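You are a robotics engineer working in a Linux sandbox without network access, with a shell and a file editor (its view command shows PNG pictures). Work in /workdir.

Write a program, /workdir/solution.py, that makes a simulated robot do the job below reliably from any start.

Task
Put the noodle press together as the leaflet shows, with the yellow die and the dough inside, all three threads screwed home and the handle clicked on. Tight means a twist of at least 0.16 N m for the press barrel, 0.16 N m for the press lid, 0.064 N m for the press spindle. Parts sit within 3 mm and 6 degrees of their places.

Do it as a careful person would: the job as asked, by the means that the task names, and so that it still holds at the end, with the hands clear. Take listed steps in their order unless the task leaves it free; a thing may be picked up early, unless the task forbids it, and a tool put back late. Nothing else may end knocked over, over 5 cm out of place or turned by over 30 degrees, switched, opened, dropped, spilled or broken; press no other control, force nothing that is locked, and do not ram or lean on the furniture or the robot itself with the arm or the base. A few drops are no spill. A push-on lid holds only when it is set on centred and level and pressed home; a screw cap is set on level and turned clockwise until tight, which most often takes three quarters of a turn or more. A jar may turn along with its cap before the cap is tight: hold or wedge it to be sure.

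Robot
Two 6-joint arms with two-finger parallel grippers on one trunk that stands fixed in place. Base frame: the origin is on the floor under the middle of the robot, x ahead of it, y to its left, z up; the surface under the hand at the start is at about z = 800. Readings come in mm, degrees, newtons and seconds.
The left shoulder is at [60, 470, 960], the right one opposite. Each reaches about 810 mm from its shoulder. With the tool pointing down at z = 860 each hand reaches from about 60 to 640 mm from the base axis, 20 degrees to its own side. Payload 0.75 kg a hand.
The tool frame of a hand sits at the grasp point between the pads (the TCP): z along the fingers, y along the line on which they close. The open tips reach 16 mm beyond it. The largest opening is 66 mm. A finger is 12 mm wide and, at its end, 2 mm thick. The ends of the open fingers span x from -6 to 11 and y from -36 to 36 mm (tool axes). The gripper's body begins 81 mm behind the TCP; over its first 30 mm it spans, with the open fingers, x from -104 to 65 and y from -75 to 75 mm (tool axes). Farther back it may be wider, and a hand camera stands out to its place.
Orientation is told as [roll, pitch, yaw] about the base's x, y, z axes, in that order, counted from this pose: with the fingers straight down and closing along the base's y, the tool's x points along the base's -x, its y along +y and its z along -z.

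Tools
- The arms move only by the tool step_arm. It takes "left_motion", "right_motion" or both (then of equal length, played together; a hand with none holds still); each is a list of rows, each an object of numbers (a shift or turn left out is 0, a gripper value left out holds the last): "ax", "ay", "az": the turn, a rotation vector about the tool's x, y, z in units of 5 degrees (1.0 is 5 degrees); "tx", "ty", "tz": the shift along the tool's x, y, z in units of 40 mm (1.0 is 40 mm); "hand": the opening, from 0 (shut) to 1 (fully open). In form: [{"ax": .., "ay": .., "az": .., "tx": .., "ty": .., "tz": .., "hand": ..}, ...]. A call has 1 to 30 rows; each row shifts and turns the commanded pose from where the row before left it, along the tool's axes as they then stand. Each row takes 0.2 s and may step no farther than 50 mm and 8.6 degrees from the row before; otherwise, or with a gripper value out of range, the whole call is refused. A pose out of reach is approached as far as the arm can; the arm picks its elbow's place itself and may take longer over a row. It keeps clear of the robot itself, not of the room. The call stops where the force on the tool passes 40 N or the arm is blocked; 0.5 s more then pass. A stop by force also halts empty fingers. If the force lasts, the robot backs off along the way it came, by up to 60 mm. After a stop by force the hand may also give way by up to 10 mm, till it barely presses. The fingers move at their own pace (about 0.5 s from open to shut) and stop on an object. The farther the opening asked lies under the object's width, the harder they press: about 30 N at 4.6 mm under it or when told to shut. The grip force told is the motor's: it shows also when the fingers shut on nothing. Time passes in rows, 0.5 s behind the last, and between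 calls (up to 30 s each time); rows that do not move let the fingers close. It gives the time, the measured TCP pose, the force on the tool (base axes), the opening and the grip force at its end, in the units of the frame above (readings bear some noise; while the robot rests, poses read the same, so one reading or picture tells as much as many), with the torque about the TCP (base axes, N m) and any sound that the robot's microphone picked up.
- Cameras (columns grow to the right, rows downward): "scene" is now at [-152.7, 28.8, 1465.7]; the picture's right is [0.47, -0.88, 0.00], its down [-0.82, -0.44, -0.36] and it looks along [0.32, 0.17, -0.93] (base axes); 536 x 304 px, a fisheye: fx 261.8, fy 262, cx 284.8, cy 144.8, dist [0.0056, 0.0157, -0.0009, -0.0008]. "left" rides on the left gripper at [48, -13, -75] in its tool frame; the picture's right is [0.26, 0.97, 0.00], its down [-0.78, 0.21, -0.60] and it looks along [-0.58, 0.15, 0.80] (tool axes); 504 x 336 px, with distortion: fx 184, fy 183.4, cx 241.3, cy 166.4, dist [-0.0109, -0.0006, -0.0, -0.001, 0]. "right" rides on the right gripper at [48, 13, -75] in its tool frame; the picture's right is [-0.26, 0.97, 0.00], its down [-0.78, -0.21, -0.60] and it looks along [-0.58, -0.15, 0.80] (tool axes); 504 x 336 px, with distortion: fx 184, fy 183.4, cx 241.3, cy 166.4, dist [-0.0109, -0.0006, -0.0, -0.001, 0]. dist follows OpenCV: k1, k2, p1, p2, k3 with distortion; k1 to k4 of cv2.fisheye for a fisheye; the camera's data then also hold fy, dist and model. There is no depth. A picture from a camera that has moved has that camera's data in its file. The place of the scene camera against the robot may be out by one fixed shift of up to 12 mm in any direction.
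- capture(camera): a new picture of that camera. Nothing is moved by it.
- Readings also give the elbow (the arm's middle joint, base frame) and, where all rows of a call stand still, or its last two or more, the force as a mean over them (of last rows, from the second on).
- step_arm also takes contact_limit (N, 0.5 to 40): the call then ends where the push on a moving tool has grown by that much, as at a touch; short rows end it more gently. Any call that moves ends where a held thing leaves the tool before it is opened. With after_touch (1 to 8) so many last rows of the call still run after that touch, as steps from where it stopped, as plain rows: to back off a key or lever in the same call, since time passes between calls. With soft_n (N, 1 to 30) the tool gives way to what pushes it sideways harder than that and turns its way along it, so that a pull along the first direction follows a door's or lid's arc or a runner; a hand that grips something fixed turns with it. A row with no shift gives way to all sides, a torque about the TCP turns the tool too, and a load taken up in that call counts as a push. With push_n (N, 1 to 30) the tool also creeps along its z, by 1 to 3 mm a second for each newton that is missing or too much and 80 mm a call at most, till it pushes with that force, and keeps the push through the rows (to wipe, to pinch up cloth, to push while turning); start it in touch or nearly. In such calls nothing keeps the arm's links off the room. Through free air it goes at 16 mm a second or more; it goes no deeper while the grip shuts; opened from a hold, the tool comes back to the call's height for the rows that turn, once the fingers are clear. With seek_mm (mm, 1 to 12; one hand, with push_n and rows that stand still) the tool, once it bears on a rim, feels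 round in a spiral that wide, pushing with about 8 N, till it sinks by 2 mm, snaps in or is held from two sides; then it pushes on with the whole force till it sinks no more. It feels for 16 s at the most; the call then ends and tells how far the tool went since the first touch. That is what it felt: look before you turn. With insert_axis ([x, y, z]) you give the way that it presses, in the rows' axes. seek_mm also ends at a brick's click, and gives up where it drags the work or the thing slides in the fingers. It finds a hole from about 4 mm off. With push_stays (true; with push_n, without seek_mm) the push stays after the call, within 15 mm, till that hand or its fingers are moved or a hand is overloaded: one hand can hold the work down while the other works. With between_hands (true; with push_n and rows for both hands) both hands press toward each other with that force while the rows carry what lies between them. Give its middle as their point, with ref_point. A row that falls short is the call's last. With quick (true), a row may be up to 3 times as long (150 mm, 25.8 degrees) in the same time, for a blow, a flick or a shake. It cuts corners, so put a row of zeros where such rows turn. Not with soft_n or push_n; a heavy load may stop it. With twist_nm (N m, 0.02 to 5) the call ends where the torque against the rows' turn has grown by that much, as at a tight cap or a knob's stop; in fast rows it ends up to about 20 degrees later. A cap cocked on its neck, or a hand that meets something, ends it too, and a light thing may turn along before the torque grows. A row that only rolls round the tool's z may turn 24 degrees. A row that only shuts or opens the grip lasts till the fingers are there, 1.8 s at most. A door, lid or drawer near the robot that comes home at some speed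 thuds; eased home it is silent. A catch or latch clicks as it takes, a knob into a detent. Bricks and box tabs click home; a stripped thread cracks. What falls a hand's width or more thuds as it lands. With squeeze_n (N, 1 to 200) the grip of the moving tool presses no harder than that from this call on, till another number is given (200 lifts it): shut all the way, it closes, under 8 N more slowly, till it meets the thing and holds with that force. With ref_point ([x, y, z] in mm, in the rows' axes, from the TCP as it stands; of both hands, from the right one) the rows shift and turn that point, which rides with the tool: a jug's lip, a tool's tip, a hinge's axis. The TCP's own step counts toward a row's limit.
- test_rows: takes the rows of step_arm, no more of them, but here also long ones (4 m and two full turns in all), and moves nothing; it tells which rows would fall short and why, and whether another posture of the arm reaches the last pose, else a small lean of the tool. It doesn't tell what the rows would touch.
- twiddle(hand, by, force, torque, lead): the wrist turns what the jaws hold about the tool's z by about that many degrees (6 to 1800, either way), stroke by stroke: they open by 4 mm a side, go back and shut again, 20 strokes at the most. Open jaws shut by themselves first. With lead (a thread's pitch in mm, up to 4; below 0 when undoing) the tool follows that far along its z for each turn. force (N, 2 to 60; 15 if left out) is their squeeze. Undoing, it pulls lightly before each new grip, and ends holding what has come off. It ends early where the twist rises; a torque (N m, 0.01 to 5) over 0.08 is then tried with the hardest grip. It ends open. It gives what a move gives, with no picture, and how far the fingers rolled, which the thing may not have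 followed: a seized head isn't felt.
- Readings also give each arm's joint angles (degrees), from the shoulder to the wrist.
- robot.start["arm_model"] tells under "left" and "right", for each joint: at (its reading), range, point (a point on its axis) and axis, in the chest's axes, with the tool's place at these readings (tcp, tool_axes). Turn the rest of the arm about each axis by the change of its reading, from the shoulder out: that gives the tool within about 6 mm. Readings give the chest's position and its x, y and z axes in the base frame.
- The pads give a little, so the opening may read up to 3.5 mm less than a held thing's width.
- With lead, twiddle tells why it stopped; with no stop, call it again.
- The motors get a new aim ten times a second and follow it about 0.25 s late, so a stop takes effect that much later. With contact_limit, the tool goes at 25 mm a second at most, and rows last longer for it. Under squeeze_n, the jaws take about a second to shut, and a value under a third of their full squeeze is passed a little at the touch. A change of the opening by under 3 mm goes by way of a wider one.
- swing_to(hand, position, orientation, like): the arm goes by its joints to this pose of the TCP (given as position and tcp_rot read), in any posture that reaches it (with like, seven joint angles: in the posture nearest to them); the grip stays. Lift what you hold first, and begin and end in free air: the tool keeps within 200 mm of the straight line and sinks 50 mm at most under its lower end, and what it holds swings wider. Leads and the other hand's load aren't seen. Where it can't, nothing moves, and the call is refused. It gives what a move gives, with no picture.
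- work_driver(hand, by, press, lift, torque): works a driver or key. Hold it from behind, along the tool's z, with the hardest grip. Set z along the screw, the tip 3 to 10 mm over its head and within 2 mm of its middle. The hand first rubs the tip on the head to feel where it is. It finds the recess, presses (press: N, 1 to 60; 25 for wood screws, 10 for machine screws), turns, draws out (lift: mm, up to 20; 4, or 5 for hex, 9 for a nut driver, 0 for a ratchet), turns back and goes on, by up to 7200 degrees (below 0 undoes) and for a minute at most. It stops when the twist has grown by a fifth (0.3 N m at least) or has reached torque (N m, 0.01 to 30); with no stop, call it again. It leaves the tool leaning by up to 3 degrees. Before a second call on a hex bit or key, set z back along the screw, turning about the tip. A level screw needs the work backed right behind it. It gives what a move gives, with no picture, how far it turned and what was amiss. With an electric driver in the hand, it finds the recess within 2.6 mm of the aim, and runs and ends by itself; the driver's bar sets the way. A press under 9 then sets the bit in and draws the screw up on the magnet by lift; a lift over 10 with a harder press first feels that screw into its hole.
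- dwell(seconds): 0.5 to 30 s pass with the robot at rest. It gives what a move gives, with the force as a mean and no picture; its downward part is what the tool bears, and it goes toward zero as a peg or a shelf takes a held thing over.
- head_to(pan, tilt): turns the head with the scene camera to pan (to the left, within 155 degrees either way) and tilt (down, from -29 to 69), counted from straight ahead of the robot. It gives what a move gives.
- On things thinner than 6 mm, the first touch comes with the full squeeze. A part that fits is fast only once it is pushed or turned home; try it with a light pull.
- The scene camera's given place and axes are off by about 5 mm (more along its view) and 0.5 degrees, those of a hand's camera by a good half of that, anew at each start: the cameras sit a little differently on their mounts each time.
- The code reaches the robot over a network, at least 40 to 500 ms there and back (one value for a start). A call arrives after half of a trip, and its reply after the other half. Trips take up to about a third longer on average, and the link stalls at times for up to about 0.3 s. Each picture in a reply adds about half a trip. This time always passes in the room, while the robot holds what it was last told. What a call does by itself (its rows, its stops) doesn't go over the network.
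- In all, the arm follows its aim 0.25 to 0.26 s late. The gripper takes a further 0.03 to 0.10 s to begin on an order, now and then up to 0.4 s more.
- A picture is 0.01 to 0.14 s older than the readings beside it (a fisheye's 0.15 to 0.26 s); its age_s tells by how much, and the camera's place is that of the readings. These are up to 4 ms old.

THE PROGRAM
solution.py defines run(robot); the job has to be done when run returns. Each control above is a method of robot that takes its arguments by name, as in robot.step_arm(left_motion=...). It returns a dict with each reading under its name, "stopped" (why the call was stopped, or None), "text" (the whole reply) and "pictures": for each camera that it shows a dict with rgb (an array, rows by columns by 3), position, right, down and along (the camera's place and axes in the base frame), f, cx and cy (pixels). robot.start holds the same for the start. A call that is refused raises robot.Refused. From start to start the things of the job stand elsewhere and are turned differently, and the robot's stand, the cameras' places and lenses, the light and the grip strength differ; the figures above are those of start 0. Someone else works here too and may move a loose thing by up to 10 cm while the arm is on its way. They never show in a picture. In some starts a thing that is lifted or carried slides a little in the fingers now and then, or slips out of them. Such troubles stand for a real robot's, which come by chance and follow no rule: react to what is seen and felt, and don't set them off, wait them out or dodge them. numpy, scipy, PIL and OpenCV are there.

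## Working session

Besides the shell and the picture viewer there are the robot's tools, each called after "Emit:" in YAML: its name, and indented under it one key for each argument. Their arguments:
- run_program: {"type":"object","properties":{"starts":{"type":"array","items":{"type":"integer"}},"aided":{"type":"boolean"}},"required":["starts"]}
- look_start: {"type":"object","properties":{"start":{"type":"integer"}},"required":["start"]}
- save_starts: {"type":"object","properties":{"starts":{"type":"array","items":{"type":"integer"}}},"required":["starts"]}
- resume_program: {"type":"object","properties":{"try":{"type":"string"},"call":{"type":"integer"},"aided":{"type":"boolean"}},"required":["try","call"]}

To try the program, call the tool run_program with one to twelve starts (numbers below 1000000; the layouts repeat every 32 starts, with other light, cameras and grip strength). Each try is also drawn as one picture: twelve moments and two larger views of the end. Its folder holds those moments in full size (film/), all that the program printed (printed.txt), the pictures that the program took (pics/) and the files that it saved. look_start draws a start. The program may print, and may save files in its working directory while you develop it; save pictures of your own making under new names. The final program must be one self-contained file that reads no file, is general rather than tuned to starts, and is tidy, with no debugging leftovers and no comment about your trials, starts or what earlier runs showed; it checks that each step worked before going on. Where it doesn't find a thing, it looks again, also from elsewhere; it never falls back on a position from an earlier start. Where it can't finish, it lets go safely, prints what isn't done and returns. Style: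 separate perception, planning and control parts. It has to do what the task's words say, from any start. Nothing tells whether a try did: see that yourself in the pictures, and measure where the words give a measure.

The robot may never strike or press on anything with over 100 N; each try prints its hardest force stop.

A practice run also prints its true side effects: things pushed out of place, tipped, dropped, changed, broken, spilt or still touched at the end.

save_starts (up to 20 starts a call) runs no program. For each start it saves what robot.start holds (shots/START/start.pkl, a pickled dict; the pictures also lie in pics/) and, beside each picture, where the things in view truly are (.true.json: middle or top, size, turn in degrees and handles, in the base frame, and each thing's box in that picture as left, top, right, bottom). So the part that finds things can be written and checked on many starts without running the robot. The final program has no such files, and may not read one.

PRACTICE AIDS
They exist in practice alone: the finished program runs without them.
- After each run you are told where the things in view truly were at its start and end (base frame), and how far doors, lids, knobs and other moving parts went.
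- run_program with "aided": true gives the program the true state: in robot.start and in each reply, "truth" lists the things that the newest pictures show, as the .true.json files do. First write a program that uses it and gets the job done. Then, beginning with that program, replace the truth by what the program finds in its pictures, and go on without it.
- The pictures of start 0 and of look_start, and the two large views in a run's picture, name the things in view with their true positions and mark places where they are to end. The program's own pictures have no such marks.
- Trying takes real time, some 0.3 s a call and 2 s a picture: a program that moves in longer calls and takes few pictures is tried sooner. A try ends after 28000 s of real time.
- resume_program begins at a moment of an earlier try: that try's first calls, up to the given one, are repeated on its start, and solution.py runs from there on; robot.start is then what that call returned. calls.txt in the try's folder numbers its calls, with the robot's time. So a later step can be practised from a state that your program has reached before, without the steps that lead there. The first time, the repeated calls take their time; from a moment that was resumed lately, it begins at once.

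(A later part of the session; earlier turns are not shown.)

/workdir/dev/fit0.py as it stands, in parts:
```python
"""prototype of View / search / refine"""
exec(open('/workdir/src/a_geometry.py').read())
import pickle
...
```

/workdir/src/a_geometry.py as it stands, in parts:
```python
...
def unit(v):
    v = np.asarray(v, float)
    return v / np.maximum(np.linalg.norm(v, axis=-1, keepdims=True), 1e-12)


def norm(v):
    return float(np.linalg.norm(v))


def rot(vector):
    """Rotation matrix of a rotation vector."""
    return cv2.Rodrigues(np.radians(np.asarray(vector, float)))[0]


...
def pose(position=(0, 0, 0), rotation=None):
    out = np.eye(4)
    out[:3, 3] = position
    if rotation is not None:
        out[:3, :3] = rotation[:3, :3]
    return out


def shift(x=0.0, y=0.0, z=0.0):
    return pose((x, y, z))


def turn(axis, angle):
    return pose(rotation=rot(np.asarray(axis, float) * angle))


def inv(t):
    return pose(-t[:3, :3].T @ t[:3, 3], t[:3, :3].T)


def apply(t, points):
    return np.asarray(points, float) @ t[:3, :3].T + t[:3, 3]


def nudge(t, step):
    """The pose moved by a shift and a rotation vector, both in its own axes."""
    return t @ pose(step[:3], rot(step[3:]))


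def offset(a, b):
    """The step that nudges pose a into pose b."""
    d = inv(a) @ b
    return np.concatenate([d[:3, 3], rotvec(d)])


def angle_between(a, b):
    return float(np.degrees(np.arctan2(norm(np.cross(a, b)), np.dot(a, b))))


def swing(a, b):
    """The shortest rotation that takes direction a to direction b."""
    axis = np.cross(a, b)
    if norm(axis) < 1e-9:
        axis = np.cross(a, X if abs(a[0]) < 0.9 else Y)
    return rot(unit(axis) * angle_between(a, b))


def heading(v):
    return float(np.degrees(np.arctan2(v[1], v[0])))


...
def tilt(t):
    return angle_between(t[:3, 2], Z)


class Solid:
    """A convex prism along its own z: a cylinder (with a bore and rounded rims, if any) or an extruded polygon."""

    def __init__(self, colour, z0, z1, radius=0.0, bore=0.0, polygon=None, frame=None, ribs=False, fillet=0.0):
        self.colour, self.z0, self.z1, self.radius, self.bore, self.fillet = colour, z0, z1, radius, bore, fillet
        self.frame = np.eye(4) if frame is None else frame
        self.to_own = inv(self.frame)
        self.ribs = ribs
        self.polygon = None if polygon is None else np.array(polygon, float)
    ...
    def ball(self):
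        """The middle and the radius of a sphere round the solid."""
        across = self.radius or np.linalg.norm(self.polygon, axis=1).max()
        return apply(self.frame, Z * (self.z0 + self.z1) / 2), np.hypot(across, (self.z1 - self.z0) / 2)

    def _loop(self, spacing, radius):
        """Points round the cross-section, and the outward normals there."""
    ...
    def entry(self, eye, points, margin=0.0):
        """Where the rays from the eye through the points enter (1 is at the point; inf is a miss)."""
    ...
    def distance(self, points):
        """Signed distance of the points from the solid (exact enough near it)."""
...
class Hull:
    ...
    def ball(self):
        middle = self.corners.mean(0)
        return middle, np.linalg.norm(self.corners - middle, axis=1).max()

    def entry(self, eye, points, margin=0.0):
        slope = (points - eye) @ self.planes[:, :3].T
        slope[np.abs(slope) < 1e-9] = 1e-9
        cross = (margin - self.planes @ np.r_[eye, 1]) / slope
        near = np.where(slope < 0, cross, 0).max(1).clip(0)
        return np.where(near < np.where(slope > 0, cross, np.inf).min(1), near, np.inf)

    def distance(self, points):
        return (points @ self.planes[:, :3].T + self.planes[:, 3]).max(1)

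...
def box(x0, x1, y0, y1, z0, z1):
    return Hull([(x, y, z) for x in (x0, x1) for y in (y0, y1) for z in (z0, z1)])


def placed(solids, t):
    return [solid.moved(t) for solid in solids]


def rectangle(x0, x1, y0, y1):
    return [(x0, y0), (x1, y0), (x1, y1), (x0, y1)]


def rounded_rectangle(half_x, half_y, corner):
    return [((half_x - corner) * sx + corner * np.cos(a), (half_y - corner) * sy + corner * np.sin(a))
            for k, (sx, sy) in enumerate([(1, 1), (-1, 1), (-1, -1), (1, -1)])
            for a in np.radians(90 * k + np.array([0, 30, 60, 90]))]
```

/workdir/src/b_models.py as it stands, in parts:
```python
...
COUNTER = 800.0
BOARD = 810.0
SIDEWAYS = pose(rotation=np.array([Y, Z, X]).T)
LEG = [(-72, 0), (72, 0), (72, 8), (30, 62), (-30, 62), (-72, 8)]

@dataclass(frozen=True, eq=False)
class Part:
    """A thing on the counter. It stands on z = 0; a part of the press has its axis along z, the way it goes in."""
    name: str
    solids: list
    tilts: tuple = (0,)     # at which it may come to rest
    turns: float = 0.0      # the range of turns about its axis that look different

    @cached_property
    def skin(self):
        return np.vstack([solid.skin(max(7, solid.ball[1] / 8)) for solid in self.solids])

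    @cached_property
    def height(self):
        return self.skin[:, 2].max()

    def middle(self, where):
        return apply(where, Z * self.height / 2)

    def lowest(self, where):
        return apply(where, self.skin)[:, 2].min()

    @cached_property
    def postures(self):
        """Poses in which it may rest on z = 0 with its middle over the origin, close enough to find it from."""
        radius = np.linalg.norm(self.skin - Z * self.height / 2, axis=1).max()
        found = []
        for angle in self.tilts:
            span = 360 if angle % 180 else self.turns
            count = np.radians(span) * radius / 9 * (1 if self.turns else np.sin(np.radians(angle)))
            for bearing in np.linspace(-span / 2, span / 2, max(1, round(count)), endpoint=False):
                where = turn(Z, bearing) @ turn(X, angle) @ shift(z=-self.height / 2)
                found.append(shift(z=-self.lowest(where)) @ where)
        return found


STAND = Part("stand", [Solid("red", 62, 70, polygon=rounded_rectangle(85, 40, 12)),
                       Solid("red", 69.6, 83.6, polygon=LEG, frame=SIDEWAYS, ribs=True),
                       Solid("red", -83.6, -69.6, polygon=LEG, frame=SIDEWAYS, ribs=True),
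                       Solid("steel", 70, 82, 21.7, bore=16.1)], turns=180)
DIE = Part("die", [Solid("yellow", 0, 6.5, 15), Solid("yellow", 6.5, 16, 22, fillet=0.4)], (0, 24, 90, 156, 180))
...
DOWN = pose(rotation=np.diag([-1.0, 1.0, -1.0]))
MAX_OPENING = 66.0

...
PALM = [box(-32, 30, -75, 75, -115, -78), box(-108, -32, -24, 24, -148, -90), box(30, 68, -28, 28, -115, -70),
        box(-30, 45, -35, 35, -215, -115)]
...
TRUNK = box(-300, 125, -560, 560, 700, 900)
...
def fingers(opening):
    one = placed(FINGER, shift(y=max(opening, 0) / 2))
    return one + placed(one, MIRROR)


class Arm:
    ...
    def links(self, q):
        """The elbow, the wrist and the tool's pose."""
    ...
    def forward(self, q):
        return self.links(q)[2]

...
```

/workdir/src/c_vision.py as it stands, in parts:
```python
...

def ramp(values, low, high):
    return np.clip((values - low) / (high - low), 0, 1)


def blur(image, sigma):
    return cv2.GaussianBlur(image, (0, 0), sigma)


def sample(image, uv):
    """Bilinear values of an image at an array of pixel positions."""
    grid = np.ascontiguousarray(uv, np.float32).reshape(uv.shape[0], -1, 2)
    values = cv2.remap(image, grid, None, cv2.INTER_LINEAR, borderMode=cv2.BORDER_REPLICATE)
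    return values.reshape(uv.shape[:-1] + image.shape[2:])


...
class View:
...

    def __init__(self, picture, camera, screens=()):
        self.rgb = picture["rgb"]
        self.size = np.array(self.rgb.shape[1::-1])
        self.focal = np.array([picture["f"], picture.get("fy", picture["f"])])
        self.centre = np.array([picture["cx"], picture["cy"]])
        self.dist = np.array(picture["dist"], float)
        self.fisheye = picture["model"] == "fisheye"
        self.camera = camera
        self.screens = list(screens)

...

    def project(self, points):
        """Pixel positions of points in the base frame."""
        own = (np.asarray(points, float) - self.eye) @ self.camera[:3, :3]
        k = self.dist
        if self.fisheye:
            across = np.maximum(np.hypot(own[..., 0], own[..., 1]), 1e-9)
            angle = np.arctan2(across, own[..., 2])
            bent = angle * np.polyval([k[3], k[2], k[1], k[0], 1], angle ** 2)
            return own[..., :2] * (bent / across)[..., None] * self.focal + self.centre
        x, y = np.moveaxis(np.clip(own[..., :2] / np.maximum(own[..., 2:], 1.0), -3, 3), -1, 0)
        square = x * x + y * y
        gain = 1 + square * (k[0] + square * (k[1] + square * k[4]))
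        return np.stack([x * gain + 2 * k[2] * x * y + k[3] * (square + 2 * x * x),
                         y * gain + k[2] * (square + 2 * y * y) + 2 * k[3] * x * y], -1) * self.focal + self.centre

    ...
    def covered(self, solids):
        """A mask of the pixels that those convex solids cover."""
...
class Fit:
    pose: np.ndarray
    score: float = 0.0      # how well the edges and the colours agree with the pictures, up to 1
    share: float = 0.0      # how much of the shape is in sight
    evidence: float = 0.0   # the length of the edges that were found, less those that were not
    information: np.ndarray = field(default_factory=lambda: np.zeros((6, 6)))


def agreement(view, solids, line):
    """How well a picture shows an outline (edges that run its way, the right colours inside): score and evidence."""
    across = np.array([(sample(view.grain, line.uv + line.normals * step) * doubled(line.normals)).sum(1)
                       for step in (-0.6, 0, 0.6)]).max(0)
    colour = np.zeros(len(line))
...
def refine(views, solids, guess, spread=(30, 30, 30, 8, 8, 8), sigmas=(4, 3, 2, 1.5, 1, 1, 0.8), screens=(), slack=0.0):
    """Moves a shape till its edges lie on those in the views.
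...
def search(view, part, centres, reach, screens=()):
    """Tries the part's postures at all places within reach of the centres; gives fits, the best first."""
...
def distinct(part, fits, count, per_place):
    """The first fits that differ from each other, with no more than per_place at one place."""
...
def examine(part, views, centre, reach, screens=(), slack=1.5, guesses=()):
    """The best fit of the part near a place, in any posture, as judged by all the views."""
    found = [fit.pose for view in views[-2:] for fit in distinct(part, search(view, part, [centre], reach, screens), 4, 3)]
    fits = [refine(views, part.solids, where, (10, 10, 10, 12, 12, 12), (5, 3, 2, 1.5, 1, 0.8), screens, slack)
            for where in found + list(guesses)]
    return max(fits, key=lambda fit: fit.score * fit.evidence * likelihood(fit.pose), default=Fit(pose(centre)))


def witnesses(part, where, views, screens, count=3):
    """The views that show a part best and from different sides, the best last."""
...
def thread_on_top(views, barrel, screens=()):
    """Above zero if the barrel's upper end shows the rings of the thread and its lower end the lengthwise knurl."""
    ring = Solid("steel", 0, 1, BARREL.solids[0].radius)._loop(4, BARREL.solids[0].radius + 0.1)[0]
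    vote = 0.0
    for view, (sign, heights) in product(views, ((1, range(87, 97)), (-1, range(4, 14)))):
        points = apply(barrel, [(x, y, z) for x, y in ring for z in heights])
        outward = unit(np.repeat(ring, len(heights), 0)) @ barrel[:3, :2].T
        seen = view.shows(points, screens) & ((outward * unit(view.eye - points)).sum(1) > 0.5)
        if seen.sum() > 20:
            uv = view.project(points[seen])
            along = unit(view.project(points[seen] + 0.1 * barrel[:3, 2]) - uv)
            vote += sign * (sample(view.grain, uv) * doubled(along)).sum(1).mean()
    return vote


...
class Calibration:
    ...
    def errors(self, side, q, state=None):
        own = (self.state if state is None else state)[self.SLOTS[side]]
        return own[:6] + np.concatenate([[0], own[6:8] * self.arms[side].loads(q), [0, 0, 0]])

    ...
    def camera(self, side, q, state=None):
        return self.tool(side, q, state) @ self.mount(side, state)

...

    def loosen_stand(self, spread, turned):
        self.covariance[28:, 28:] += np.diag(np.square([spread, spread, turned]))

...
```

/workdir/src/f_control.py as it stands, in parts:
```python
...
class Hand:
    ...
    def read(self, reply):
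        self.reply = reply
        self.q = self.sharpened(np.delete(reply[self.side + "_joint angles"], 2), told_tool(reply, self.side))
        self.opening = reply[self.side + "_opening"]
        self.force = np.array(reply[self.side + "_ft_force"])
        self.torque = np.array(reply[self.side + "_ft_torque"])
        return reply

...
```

View /workdir/dev/m.png

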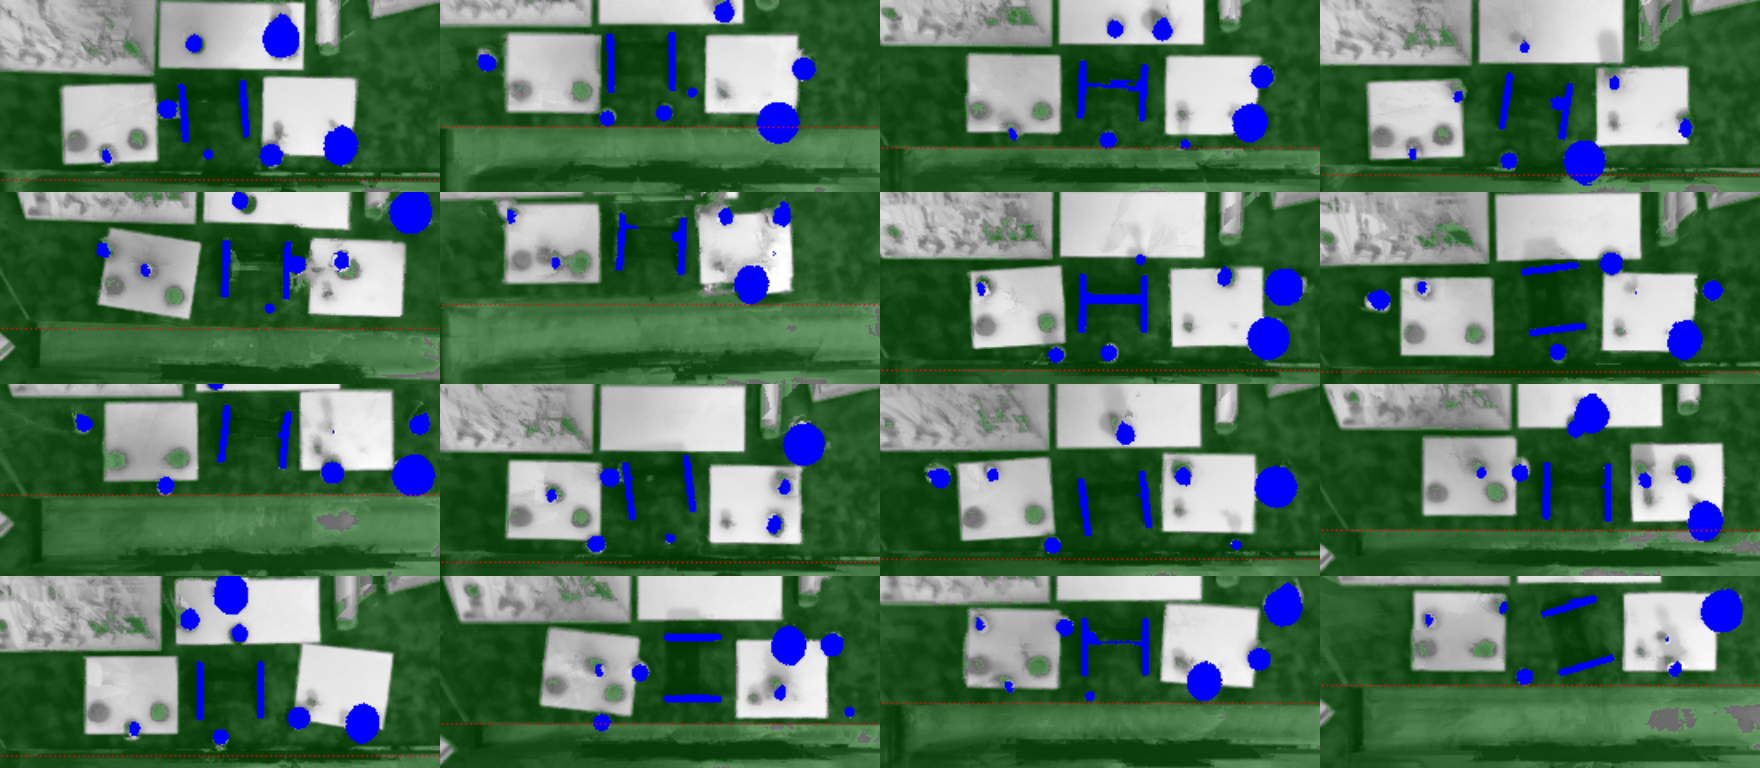

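```bash
cd /workdir
python3 - <<'E'
p='src/b_models.py'; s=open(p).read()
head=s[:s.index('@dataclass(frozen=True, eq=False)')]
tail=s[s.index('MAX_OPENING = 66.0'):]
head=head.replace("BOARD = 810.0\n","BOARD = 10.0        # the thickness of the boards\nDOWN = pose(rotation=np.diag([-1.0, 1.0, -1.0]))\nPINCH = shift(1, 0, 11)     # where the fingertips bear, in the tool's frame\n")
mid='''@dataclass(frozen=True, eq=False)
class Grip:
    """A way to hold a part: the tool's pose in the part's frame, and the width between the fingers."""
    tool: np.ndarray
    width: float
    cost: float


def grips(height, width, leans, rise=0.0, frame=np.eye(4), cost=0.0):
    """Grips across the axis at a height, the tool leaning from the axis; a leaning one sits higher by rise."""
    return [Grip(frame @ shift(z=height + rise * ramp(abs(lean), 0, 45)) @ turn(Y, -lean) @ DOWN @ inv(PINCH), width,
                 cost + abs(lean) / 90 + 0.4 * (lean < 0)) for lean in leans]


@dataclass(frozen=True, eq=False)
class Part:
    """A thing on the counter. It stands on z = 0; a part of the press has its axis along z, the way it goes in."""
    name: str
    solids: list
    sure: float             # the score from which a fit to the pictures is believed
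    tilts: tuple = (0,)     # at which it may come to rest
    turns: float = 0.0      # the range of turns about its axis that look different
    grips: list = ()        # the first is the plain one from above

    @cached_property
    def skin(self):
        return np.vstack([solid.skin(max(7, solid.ball[1] / 8)) for solid in self.solids])

    @cached_property
    def height(self):
        return self.skin[:, 2].max()

    def middle(self, where):
        return apply(where, Z * self.height / 2)

    def lowest(self, where):
        return apply(where, self.skin)[:, 2].min()

    def resting(self, tilted, bearing=0.0):
        """The pose in which it rests on z = 0 with its middle over the origin."""
        where = turn(Z, bearing) @ turn(X, tilted) @ shift(z=-self.height / 2)
        return shift(z=-self.lowest(where)) @ where

    @cached_property
    def postures(self):
        """Resting poses, close enough together to find any other from."""
        radius = np.linalg.norm(self.skin - Z * self.height / 2, axis=1).max()
        found = []
        for angle in self.tilts:
            span = 360 if angle % 180 else self.turns
            count = np.radians(span) * radius / 9 * (1 if self.turns else np.sin(np.radians(angle)))
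            bearings = np.linspace(-span / 2, span / 2, max(1, round(count)), endpoint=False)
            found += [self.resting(angle, bearing) for bearing in bearings]
        return found


LEANS = (0, 15, 30, 40, 50, 60, -15, -30, -45)
STEEP = (75, 90, -60, -90)
BACKWARDS = (125, 140, -135)

STAND = Part("stand", [Solid("red", 62, 70, polygon=rounded_rectangle(85, 40, 12)),
                       Solid("red", 69.6, 83.6, polygon=LEG, frame=SIDEWAYS, ribs=True),
                       Solid("red", -83.6, -69.6, polygon=LEG, frame=SIDEWAYS, ribs=True),
                       Solid("steel", 70, 82, 21.7, bore=16.1)],
             0.5, turns=180, grips=grips(79.5, 43.4, (0, 15, 30), rise=3))
DIE = Part("die", [Solid("yellow", 0, 6.5, 15), Solid("yellow", 6.5, 16, 22, fillet=0.4)],
           0.55, (0, 24, 90, 156, 180), grips=grips(14.5, 44, LEANS) + grips(12, 44, STEEP + BACKWARDS))
BARREL = Part("barrel", [Solid("steel", 0, 88.5, 25.6, bore=22.7), Solid("steel", 88.5, 100, 25.6, bore=22.7)],
              0.5, (0, 12, 90), grips=grips(78, 51.2, LEANS + STEEP, rise=-14))
DOUGH = Part("dough", [Solid("beige", 0, 49.5, 20.5, fillet=3)],
             0.45, (0, 22, 48, 70, 90), grips=grips(43, 41, LEANS + STEEP, rise=-4))
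PISTON = Part("piston", [Solid("black", 0, 11, 22, fillet=0.5), Solid("black", 11, 23, 11, fillet=0.5)],
              0.4, (0, 21, 90, 138, 180),
              grips=grips(20, 22, LEANS, rise=2.5) + grips(7, 44, STEEP + BACKWARDS + (45, -45), cost=1))
LID = Part("lid", [Solid("red", 0, 17.5, 29.6), Solid("red", 17.5, 31.5, 13, bore=6.3)],
           0.45, (0, 15, 90, 140, 180),
           grips=grips(26, 26, LEANS, rise=3) + grips(10, 59.2, STEEP + BACKWARDS + (45, -45), cost=1))
SPINDLE = Part("spindle", [Solid("steel", 0, 62, 5.7), Solid("steel", 62, 78, 13), Solid("steel", 78, 92, 4.7)],
               0.36, (0, 84), grips=grips(69, 26, LEANS + STEEP, rise=1.5))
HANDLE = Part("handle", [Solid("black", 0, 32, 12, fillet=0.5),
                         Solid("brown", -56.5, 56.5, 8, frame=shift(z=23.5) @ SIDEWAYS, fillet=3.5)],
              0.38, (0, 90, 180), turns=180,
              grips=grips(20, 24, LEANS + BACKWARDS, rise=2) + [
                  grip for roll, flip in product((-90, 90), (0, 180))
                  for grip in grips(2, 16, (0, 30), frame=shift(26, 0, 23.5) @ turn(X, roll) @ turn(Z, flip), cost=1.5)])
PARTS = (DIE, LID, HANDLE, BARREL, DOUGH, PISTON, SPINDLE)      # the plainest to see first

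LEAFLET = Part("leaflet", [Solid("white", -210, 210, polygon=face, frame=turn(Z, -90) @ SIDEWAYS, ribs=True)
                           for face in (rectangle(-96, 96, 0, 1), [(-96, 0), (-95, 0), (39, 265), (38, 265)])],
               0.4, turns=30)
HOLDER = Part("holder", [Solid("white", 0, 30, 12, bore=6)], 0.3)


@dataclass(frozen=True)
class Step:
    """A step of the leaflet. Levels are those of the part's foot over the counter."""
    part: Part
    rim: float              # where it may first touch the press
    rest: float             # where it rests once it is set on
    home: float             # where it ends
    leeway: float           # by how much it may be higher than rest and still count as set on
    twist: float = 0.0      # N m, for a thread
    pitch: float = 0.0


STEPS = (Step(DIE, 82, 76, 76, 2.5),
         Step(BARREL, 92, 79, 70, 4, twist=0.22, pitch=3),
         Step(DOUGH, 170, 92, 92, 60),
         Step(PISTON, 170, 142, 142, 17),
         Step(LID, 170, 167, 158, 1.8, twist=0.22, pitch=3),
         Step(SPINDLE, 189.5, 184, 166, 3, twist=0.1, pitch=4),
         Step(HANDLE, 258, 248, 244, 5))

'''
open(p,'w').write(head+mid+tail)
p='src/c_vision.py'; s=open(p).read()
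s=s.replace('''def ramp(values, low, high):
    return np.clip((values - low) / (high - low), 0, 1)


''','')
s=s.replace('''    def __init__(self, picture, camera, screens=()):
        self.rgb''','''    def __init__(self, picture, camera, screens=()):
        self.rgb''')
s=s.replace('''    def project(self, points):''','''    def move(self, camera):
        """Corrects the camera's pose; what rides with the camera goes along."""
        self.screens = placed(self.screens, camera @ inv(self.camera))
        self.camera = camera

    def project(self, points):''')
s=s.replace('''    information: np.ndarray = field(default_factory=lambda: np.zeros((6, 6)))
''','''    information: np.ndarray = field(default_factory=lambda: np.zeros((6, 6)))

    @property
    def merit(self):
        """For choosing between postures at one place."""
        return self.score * self.evidence
''')
s=s.replace("key=lambda fit: fit.score * fit.evidence * likelihood","key=lambda fit: fit.merit * likelihood")
s=s.replace('''    def loosen_stand(self''','''    def loosen_arm(self, side, share):
        slots = np.arange(len(self.state))[self.SLOTS[side]][:8]
        self.covariance[slots, slots] += np.square(share * np.array(self.ARM_SPREAD[:8]))

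    def loosen_stand(self''')
s=s.replace('''    ring = Solid("steel", 0, 1, BARREL.solids[0].radius)._loop(4, BARREL.solids[0].radius + 0.1)[0]
''','''    angles = np.arange(40) * np.pi / 20
    ring = np.column_stack([np.cos(angles), np.sin(angles)]) * BARREL.solids[0].radius
''')
open(p,'w').write(s)
p='src/a_geometry.py'; s=open(p).read()
s=s.replace('''def rot(vector):''','''def ramp(values, low, high):
    return np.clip((values - low) / (high - low), 0, 1)


def rot(vector):''')
s=s.replace('''class Solid:''','''def about(point, rotation):
    """The motion that turns about a point."""
    return pose(point, rotation) @ pose(-np.asarray(point))


class Solid:''')
open(p,'w').write(s)
E
cat > src/d_scene.py <<'E'


# ======================================================================================
# Perception: what stands where
# ======================================================================================

def tiles(xs, ys, step, level=COUNTER + BOARD / 2):
    """The middles of the squares that cover a stretch of the counter."""
    return [np.array([x, y, level]) for x in np.arange(*xs, step) + step / 2 for y in np.arange(*ys, step) + step / 2]


def find_large(view, part, centres, reach, screens=()):
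    """The best fit of a large upright thing in a single view."""
    fits = [refine([view], part.solids, fit.pose, (15, 15, 5, 0.7, 0.7, 5), (6, 4, 3, 2, 1, 0.8), screens)
            for fit in distinct(part, search(view, part, centres, reach, screens), 3, 1)]
    return max(fits, key=lambda fit: fit.score, default=Fit(np.eye(4)))


def settled(part, where, views, screens):
    """A fitted pose made to agree with how things rest: truly upright if nearly so, and the right end up."""
    other_end = where @ shift(z=part.height) @ turn(X, 180)
    if part is BARREL and tilt(where) > 60 and thread_on_top(views, where, screens) < 0:
        where = other_end
    if part in (BARREL, DOUGH) and tilt(where) > 110:
        where = where @ shift(z=part.height) @ turn(X, 180)
    if tilt(where) < 5.5:
        where = about(apply(where @ part.grips[0].tool @ PINCH, 0 * Z), swing(where[:3, 2], Z)) @ where
    return where


class Ground:
    """A map of the counter from the hands' views: where it is bare, and where its front edge runs."""
    CELL = 4.0
    XS, YS = np.arange(132, 780, CELL), np.arange(-520, 760, CELL)

    def __init__(self, views, screens, stand):
        cells = np.stack(np.meshgrid(self.XS, self.YS, [COUNTER + 2], indexing="ij"), -1)[:, :, 0]
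        lights = []
        for view in views:
            light, uv = blur(view.rgb.max(2).astype(np.float32), 0.7), view.project(cells)
            hidden = (sample(view.covered(view.screens + screens), uv) > 0) | ((uv < 0) | (uv > view.size - 1)).any(-1)
            hidden |= (cells - view.eye) @ view.camera[:3, 2] < 20
            lights.append(np.ma.array(sample(light / np.percentile(light, 97), uv), mask=hidden))
        lights = np.ma.stack(lights)
        middling = np.ma.median(lights, 0)
        known = np.float32(~np.ma.getmaskarray(middling))
        filled = np.where(known, middling.filled(0), (blur(middling.filled(0) * known, 4) + 1e-3) / (blur(known, 4) + 1e-3))
        self.bright = cv2.morphologyEx(np.uint8(filled > 0.5), cv2.MORPH_OPEN, np.ones((3, 3)))

        darkening = np.ma.clip(np.ma.log((lights[:, :-2] + 0.05) / (lights[:, 2:] + 0.05)), -0.3, 0.3)
        darkening = darkening[:, :, np.abs(self.YS - 100) < 400].mean((0, 2)).filled(0) * (self.XS[1:-1] < stand[0, 3] - 50)
        self.edge = self.XS[1:-1][np.flatnonzero(darkening >= 0.75 * darkening.max())[-1]]
        bare = np.uint8((self.bright == 0) & (self.XS > self.edge)[:, None])
        self.rooms = self.CELL * cv2.distanceTransform(np.pad(bare, 1), cv2.DIST_L2, 5)[1:-1, 1:-1]

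    def _at(self, image, points):
        return image[tuple(np.clip(np.round((points[..., k] - steps[0]) / self.CELL).astype(int), 0, len(steps) - 1)
                           for k, steps in enumerate((self.XS, self.YS)))]

    def room(self, points):
        """How far the bare counter reaches round the points."""
        return self._at(self.rooms, points)

    def floor(self, points, part, where):
        """The height of the floor under the points, judged by a part that rests on it or on a board."""
        on_board = self._at(self.bright, apply(where, part.skin)).mean() > 0.6 and not 8 < tilt(where) < 70
        return part.lowest(where) + BOARD * self._at(self.bright, points) * (not on_board)


class Scene:
    """What is known of the things on the counter."""

    def __init__(self, calibration):
        self.calibration = calibration
        self.places = {}        # loose things: their poses
        self.fitted = {}        # parts on the press: their poses in the stand's frame
        self.fast = []          # those of them that are screwed home
        self.ground = None

    @property
    def stand(self):
        return self.calibration.stand()

    def landmark(self):
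        """The stand and what is fast on it, in the stand's frame."""
        return STAND.solids + [solid for part in self.fast for solid in placed(part.solids, self.fitted[part])]

    def others(self, *without):
        """The solids of all things but the landmark."""
        poses = {**self.places, **{part: self.stand @ where for part, where in self.fitted.items() if part not in self.fast}}
        return [solid for part, where in poses.items() if part not in without for solid in placed(part.solids, where)]

    def things(self, *without):
        return placed(self.landmark(), self.stand) + self.others(*without)

    def obstacles(self, *without):
        """What to keep clear of on the way: the things, what lies low on the counter, and what stands at its back."""
        if self.ground is None:
            return self.things(*without) + [box(0, 1500, -1500, 1500, 0, COUNTER + 112)]
        return self.things(*without) + [box(0, 1500, -1500, 1500, 0, COUNTER + 28),
                                        box(self.ground.edge + 470, 1500, -1500, 1500, 0, COUNTER + 300)]

    def find(self, part, searched, views):
        """Looks for a part all over the counter: the searched views name places, and all views judge them."""
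        screens, tried, best = self.things(part), [], Fit(np.eye(4))
        for view in searched:
            size = 180 if view.fisheye else 120
            centres = tiles((self.ground.edge - 10, self.ground.edge + 440), (-460, 660), size) + [apply(self.stand, 70 * Z)]
            centres = [centre for centre in centres if (centre - view.eye) @ view.camera[:3, 2] > 0.5 * norm(centre - view.eye)]
            fits = search(view, part, centres, size / 2, screens) if centres else []
            first = len(tried)
            for fit in fits:
                middle = part.middle(fit.pose)
                if len(tried) >= first + 5 or fit.score < 0.4 * fits[0].score:
                    break
                if any(norm(middle - other) < 40 for other in tried):
                    continue
                tried.append(middle)
                seeing = witnesses(part, fit.pose, views, screens)
                if len(seeing) > 1:
                    fit = examine(part, seeing, np.r_[middle[:2], part.lowest(fit.pose)], 30, screens, slack=3)
                    if fit.score > best.score and self.possible(part, fit.pose):
                        best = fit
                    if best.score > part.sure + 0.12:
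                        return best
            if best.score > part.sure:
                break
        return best

    def possible(self, part, where):
        """Whether the part could be there: not sunk into the counter or into another thing."""
        middle = part.middle(where)[None]
        return part.lowest(where) > COUNTER - 16 and all(solid.distance(middle)[0] > 0 for solid in self.things(part))
E
cat > src/e_planning.py <<'E'


# ======================================================================================
# Planning
# ======================================================================================

PLENTY = 40.0       # clearances beyond this are not told apart
STANDOFF = 45.0     # from how far back a part is approached
HOVER = 12.0        # how far over the press a part is lined up


@lru_cache(maxsize=None)
def gripper_skin(opening):
    """Points on the gripper in the tool's frame, densest at the fingertips."""
    blades = fingers(opening)
    tips = np.vstack([blade.skin(4) for blade in blades[::2]])
    return np.vstack([tips[tips[:, 2] > -8]] + [blade.skin(13) for blade in blades] + [part.skin(26) for part in PALM])


def clearance(points, solids):
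    """For each point, how far it is from the solids."""
    gaps = np.full(len(points), 2 * PLENTY)
    low, high = points.min(0), points.max(0)
    for solid in solids:
        middle, radius = solid.ball
        if norm(middle - np.clip(middle, low, high)) < radius + 2 * PLENTY:
            near = ((points - middle) ** 2).sum(1) < (radius + 2 * PLENTY) ** 2
            gaps[near] = np.minimum(gaps[near], solid.distance(points[near]))
    return gaps


def aimed(bearing, lean, spin=0.0):
    """The orientation of a tool that points down, leans towards a bearing and is rolled about itself."""
    return turn(Z, bearing) @ turn(Y, -lean) @ DOWN @ turn(Z, spin)


def cheapest(options, surcharge):
    """Of (cost, option) pairs, the best once a surcharge is added that is slow to work out."""
    best = (np.inf, None)
    for cost, option in sorted(options, key=lambda pair: pair[0]):
        if cost >= best[0]:
            break
        best = min(best, (cost + surcharge(option), option), key=lambda pair: pair[0])
    return best


class Reach:
    """Tells where one arm can go, and by which way."""
    FOREARM = 32.0
    SIGHT = unit([-0.31, 0, 0.95])      # in the tool's frame: the camera looks this way over the fingertips

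    def __init__(self, side, calibration):
        self.side, self.calibration, self.arm = side, calibration, calibration.arms[side]

    def joints(self, tool):
        q = self.calibration.joints(self.side, tool)
        return q if q is not None and self.arm.room(q) > 2 else None

    def strain(self, q):
        """How poorly the arm is placed for fine work: stretched, near a joint's end or with a straight wrist."""
        return (2.0 * ramp(q[2] - self.arm.crank, 50, 12) ** 2 + 1.5 * ramp(self.arm.room(q), 12, 0) ** 2
                + 2.0 * ramp(abs(q[4]), 28, 5) ** 2 + (q[3] / 90) ** 2 + 0.2 * (q[5] / 180) ** 2)

    def effort(self, *tools):
        """The greatest strain on a short way through those poses."""
        postures = []
        for tool in tools:
            postures.append(self.joints(tool))
            if postures[-1] is None or np.abs(postures[-1] - postures[0]).max() > 45:
                return np.inf
        return max(self.strain(q) for q in postures)

    def gap(self, q, opening, obstacles, load=None):
        """The clearance of the forearm, the gripper and its load (points in the tool's frame)."""
        elbow, wrist, tool = self.arm.links(q + self.calibration.errors(self.side, q))
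        skin = gripper_skin(2 * round(opening / 2))
        points = apply(tool, skin if load is None else np.vstack([skin, load]))
        return min(clearance(points, obstacles + [TRUNK]).min(), PLENTY,
                   clearance(np.linspace(elbow, wrist, 8), obstacles).min() - self.FOREARM)

    def crowding(self, tool, opening, things, floor):
        """The cost of working that near to the things and the floor; farther from the tips, more room is needed."""
        skin = gripper_skin(2 * round(opening / 2))
        points = apply(tool, skin)
        needed = 1.5 + 0.09 * np.linalg.norm(skin[:, ::2] - PINCH[:3:2, 3], axis=1)
        aside = (clearance(points, things + [TRUNK]) - needed).min()
        above = points[:, 2] - floor(points) - needed
        q = self.joints(tool)
        elbow, wrist, _ = self.arm.links(q + self.calibration.errors(self.side, q))
        forearm = np.linspace(elbow, wrist, 8)
        arm = min(clearance(forearm, things + [TRUNK]).min(), forearm[:, 2].min() - COUNTER - 28) - self.FOREARM - 12
        if min(aside, above.min(), arm) < 0:
            return np.inf
        return 1.5 * ramp(min(aside, arm), 14, 0) ** 2 + 0.6 * ramp(above[skin[:, 2] < -20].min(), 20, 0) + ramp(above.min(), 3, 0)

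    def between(self, start, goal, pace):
        """Joint readings from start (left out) to goal, the tool moving by about pace in each."""
        travel = norm(self.arm.forward(goal)[:3, 3] - self.arm.forward(start)[:3, 3])
        count = int(np.ceil(max(np.abs(goal - start).max() * 5.4 / pace, travel / pace, 1)))
        return list(np.linspace(start, goal, count + 1)[1:])

    def raised(self, q, height, drawn):
        """Readings with the tool lifted to a height, and drawn in towards the shoulder at least that far."""
        tool = self.calibration.tool(self.side, q)
        inward = unit((self.arm.shoulder - tool[:3, 3]) * [1, 1, 0])
        for further in (0, 15, 30, 60, 100, 150):
            lifted = self.joints(pose(inward * (drawn + further) + Z * max(height - tool[2, 3], 0)) @ tool)
            if lifted is not None and np.abs(lifted - q)[3:].max() < 90:
                return lifted
        return None

    def route(self, start, goal, opening, obstacles, load=None, margin=25.0):
        """Corner postures of the lowest way to the goal that keeps the margin, else of the clearest; or None."""
        ends = [self.calibration.tool(self.side, q)[:3, 3] for q in (start, goal)]
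        end_gaps = [self.gap(q, opening, obstacles, load) for q in (start, goal)]

        def spare(corners, beat):
            least = np.inf
            for a, b in zip([start] + corners, corners):
                for q in self.between(a, b, 25):
                    place = self.calibration.tool(self.side, q)[:3, 3]
                    wanted = min([margin] + [gap - 3 + 0.15 * norm(place - end) for gap, end in zip(end_gaps, ends)])
                    least = min(least, self.gap(q, opening, obstacles, load) - wanted)
                    if least < beat:
                        return least
            return least

        top = max(end[2] for end in ends)
        options = [[goal]]
        for drawn, height in product((0, 90), top + np.array([0, 40, 90, 150, 230])):
            up, down = self.raised(start, height, drawn), self.raised(goal, height, drawn)
            lift, sink = (self.raised(q, min(height, end[2] + 90), 0) for q, end in zip((start, goal), ends))
            options.append([lift, up, down, sink, goal] if drawn else [up, down, goal])
        best, most = None, -0.6 * margin
        for corners in options:
            corners = [q for q in corners if q is not None]
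            if (least := spare(corners, most)) > most:
                best, most = corners, least
                if most >= 0:
                    break
        return best

    def viewpoints(self, target, distance, obstacles, screens, start, earlier=(), slant=33.0):
        """Postures from which the camera sees the target, the best first; earlier lines of sight are shunned."""
        bearing = heading(target - self.arm.shoulder)
        around = target + 12 * np.array([X, -X, Y, -Y])
        options = []
        for swung, lean, spin in product((0, -30, 30, -60, 60), (-15, 0, 15, 30, 45, 60), (0, -50, 50, -100, 100, -150, 150)):
            tool = aimed(bearing + swung, lean, spin)
            sight = tool[:3, :3] @ self.SIGHT
            eye = target - sight * distance
            tool[:3, 3] = eye - tool[:3, :3] @ self.calibration.mounts[self.side][:3, 3]
            q = self.joints(tool)
            if q is not None:
                alike = sum(4 * ramp(angle_between(sight, other), 50, 0) ** 2 for other in earlier)
                hidden = np.mean(np.min([solid.entry(eye, around) for solid in screens] + [np.ones(4)], 0) < 0.9)
                cost = ((angle_between(sight, -Z) - slant) / 18) ** 2 + np.abs(q - start).max() / 150
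                options.append((cost + alike + 12 * hidden + 0.5 * self.strain(q), q))
        for _, q in sorted(options, key=lambda option: option[0]):
            if self.gap(q, MAX_OPENING, obstacles) > 22:
                yield q


@dataclass
class Grasp:
    """A planned pick: the part's pose is turned about its axis so that the grip applies as it stands."""
    side: str
    where: np.ndarray
    grip: Grip

    @property
    def tool(self):
        return self.where @ self.grip.tool

    @property
    def opening(self):
        return min(MAX_OPENING, self.grip.width + 18)


@lru_cache(maxsize=None)
def fits_round(part, grip):
    """Whether the fingers can get to a grip and close on it without meeting the part elsewhere."""
    widths = (grip.width + 2, (grip.width + min(MAX_OPENING, grip.width + 18)) / 2, min(MAX_OPENING, grip.width + 18))
    ways = [(0, width) for width in widths] + [(back, widths[-1]) for back in (8, 16, 28)]
    return all(clearance(apply(grip.tool @ shift(z=-back), gripper_skin(2 * round(width / 2))), part.solids).min() > 0.3
               for back, width in ways)


class Planner:
    """Chooses grasps, the way a part is set on or put down, and the place for the press."""
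    TURNS = [turn(Z, angle) for angle in range(0, 360, 15)]

    def __init__(self, scene, reaches):
        self.scene, self.reaches = scene, reaches
        self.blocked = []       # tool poses that the hand did not get to

    def grasp(self, part, where, further, things=None, sides=("left", "right")):
        """The best grasp and its cost; further(side, grip) is the cost of what follows."""
        things = self.scene.things(part) if things is None else things
        ends = [where] + [where @ shift(z=part.height) @ turn(X, 180)] * (part is DOUGH)
        spins = self.TURNS[::12] if part is HANDLE else self.TURNS
        further = lru_cache(maxsize=None)(further)
        options = []
        for side, end, spin, grip in product(sides, ends, spins, part.grips):
            grasp = Grasp(side, end @ spin, grip)
            tool = grasp.tool
            askew = abs(tool[2, 1])
            if tool[2, 2] > -0.3 or askew > 0.45 or not fits_round(part, grip):
                continue
            effort = self.reaches[side].effort(tool, tool @ shift(z=-STANDOFF), shift(z=20) @ tool)
            shunned = sum(3 for other in self.blocked
                          if norm(other[:3, 3] - tool[:3, 3]) < 25 and abs(other[:3, 1] @ tool[:3, 1]) > 0.85)
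            options.append((grip.cost + 0.6 * effort + 3 * askew + shunned, grasp))

        def surcharge(grasp):
            cost = further(grasp.side, grasp.grip)
            for back, opening, weight in ((0, grasp.opening, 1), (20, grasp.opening, 0), (STANDOFF, MAX_OPENING, 0)):
                if np.isfinite(cost):
                    crowding = self.reaches[grasp.side].crowding(grasp.tool @ shift(z=-back), opening, things,
                                                                 lambda points: self.scene.ground.floor(points, part, where))
                    cost += crowding if weight or np.isinf(crowding) else 0
            return cost

        return cheapest(options, surcharge)

    def placing(self, side, part, tool, width, goals, above):
        """The cost and the best of the goal poses, turned about the vertical, for a part held by that tool pose."""
        reach, things = self.reaches[side], self.scene.things(part)
        options = []
        for (cost, goal), spin in product(goals, self.TURNS):
            where = about(part.middle(goal), spin) @ goal
            at = where @ tool
            options.append((cost + reach.effort(shift(z=above) @ at, at, at @ shift(z=-20)), where))
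        return cheapest(options, lambda where: reach.crowding(where @ tool, min(width + 8, MAX_OPENING), things,
                                                              lambda points: COUNTER + BOARD * (self.scene.ground.room(points) < 4)))

    def setting_on(self, side, step, tool, width):
        level = step.rim - 4 if step.part is PISTON else max(step.rest, step.rim - 22)
        return self.placing(side, step.part, tool, width, [(0, self.scene.stand @ shift(z=level))], step.rim + HOVER + 8 - level)

    def lowest_level(self, step, where, tool, width):
        """How deep a part can be brought before the fingers, about to open, come near the press."""
        points = apply(inv(self.scene.stand) @ where @ tool, gripper_skin(2 * round(min(width + 5, MAX_OPENING) / 2)))
        level = step.rim - 4
        while level > step.rest and clearance(points + Z * (level - 1 + COUNTER - where[2, 3]), self.scene.landmark()).min() > 1.5:
            level -= 1
        return max(level, step.rest)

    def direct(self, step):
        """The best grasp with which a part can be set on at once, and its cost."""
        return self.grasp(step.part, self.scene.places[step.part],
                          lambda side, grip: self.setting_on(side, step, grip.tool, grip.width)[0] + 0.7 * (side == "right"))

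    def rests(self, part):
        """Poses on the bare counter from which the left hand can take a part well, with their costs."""
        ground, things, reach = self.scene.ground, self.scene.things(part), self.reaches["left"]
        radius = 30 if part is HANDLE else np.hypot(*part.skin[:, :2].T).max()
        spots = np.array(tiles((ground.edge + 35, 600), (-160, 640), 16, COUNTER))
        spots = spots[ground.room(spots) > radius + 10]
        free = np.min([clearance(spots + Z * height, things) for height in (5, 35, 66)], 0) - (57 if part is HANDLE else radius)
        options = []
        for spot, gap in zip(spots[free > 15], free[free > 15]):
            tool = pose(spot + Z * part.grips[0].tool[2, 3], aimed(heading(spot - reach.arm.shoulder), 0))
            cost = 0.6 * reach.effort(tool @ shift(z=-STANDOFF)) + ramp(gap, 50, 15) + ramp(spot[0] - ground.edge, 110, 35)
            options.append((cost + norm(spot - self.scene.stand[:3, 3]) / 500, spot))
        chosen = []
        for cost, spot in sorted(options, key=lambda option: option[0]):
            if np.isfinite(cost) and all(norm(spot - other) > 45 for _, other in chosen):
                chosen.append((cost, spot))
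        return chosen[:14]

    def putting_down(self, side, part, tool, width, rests):
        """The cost and the pose for putting a held part down: upright, or on its side if it is held upside down."""
        upside_down = tool[2, 2] > 0.3
        if not upside_down:
            posture = part.resting(0)
        elif part is HANDLE:
            posture = part.resting(90)
        else:
            toward = turn(Z, 90 - heading(tool[:3, 2]))
            posture = part.resting(-90) @ toward
        return self.placing(side, part, tool, width, [(cost, pose(spot) @ posture) for cost, spot in rests], 30)

    def relay(self, part):
        """The best grasp for bringing a part to a better place, and its cost."""
        rests = self.rests(part)
        return self.grasp(part, self.scene.places[part],
                          lambda side, grip: self.putting_down(side, part, grip.tool, grip.width, rests)[0])

    def turning(self, step, level):
        """The cost and the grasp for turning a part on the press from above; a slight lean spares a stretched arm."""
        grip, reach = step.part.grips[0], self.reaches["left"]
        seat = self.scene.stand @ shift(z=level)
        pinch = apply(seat @ grip.tool @ PINCH, 0 * Z)
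        sideways = np.cross(unit((pinch - reach.arm.shoulder) * [1, 1, 0]), Z)
        options = []
        for lean, spin in product((0, 2, 4, 6), self.TURNS):
            where = about(pinch, rot(sideways * lean)) @ seat @ spin
            tool = where @ grip.tool
            options.append((reach.effort(tool, shift(z=8) @ tool) + 0.25 * lean, Grasp("left", where, grip)))
        return min(options, key=lambda option: option[0])

    def site_cost(self, places):
        """How poorly the arms can work on a press that stands at those places."""
        spans = {}
        for side, step, lean in (("left", STEPS[-2], 0), ("right", STEPS[-1], 50)):
            arm, tool = self.reaches[side].arm, step.part.grips[0].tool
            ahead = np.linalg.norm(places[..., :2] - arm.shoulder[:2], axis=-1) - arm.hand * np.sin(np.radians(lean))
            up = COUNTER + step.rim + tool[2, 3] + arm.hand * np.cos(np.radians(lean)) - arm.shoulder[2]
            spans[side] = np.hypot(ahead, up) - arm.upper - arm.fore
        return (2.5 * ramp(spans["left"], -50, -5) ** 2 + 10 * ramp(spans["left"], -5, 100)
                + 1.5 * ramp(spans["right"], -45, -5) ** 2 + 4 * ramp(places[..., 0], 290, 240))

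    def site(self, gain):
        """A pose on the bare counter that is that much better for the press, with a free way there; or None."""
        stand, ground, others = self.scene.stand, self.scene.ground, self.scene.others(*self.scene.fitted)
        feet = STAND.skin[STAND.skin[:, 2] < 1]
        spots = np.array(tiles((ground.edge + 60, 560), (-60, 660), 6, COUNTER))
        gains = self.site_cost(stand[:3, 3]) - self.site_cost(spots) - np.linalg.norm(spots - stand[:3, 3], axis=1) / 300
        options = []
        for angle in range(-90, 91, 10):
            turned = rot(Z * angle) @ stand[:3, :3]
            good = (gains - abs(angle) / 120 > gain) & (ground.room(spots[:, None] + feet @ turned.T).min(1) > 10)
            options += [(abs(angle) / 120 - better, pose(spot, turned)) for better, spot in zip(gains[good], spots[good])]
        skin = STAND.skin[::3]
        at_first = clearance(apply(stand, skin), others).min()

        def surcharge(goal):
            gaps = [clearance(apply(nudge(stand, offset(stand, goal) * share), skin), others).min() for share in (1, 0.75, 0.5, 0.25)]
            return np.inf if gaps[0] < 18 or min(gaps) < min(at_first, 12) else ramp(gaps[0], 45, 18)

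        cost, goal = cheapest(options, surcharge)
        return goal if cost < -gain else None
E
```

```text
(no output)
```

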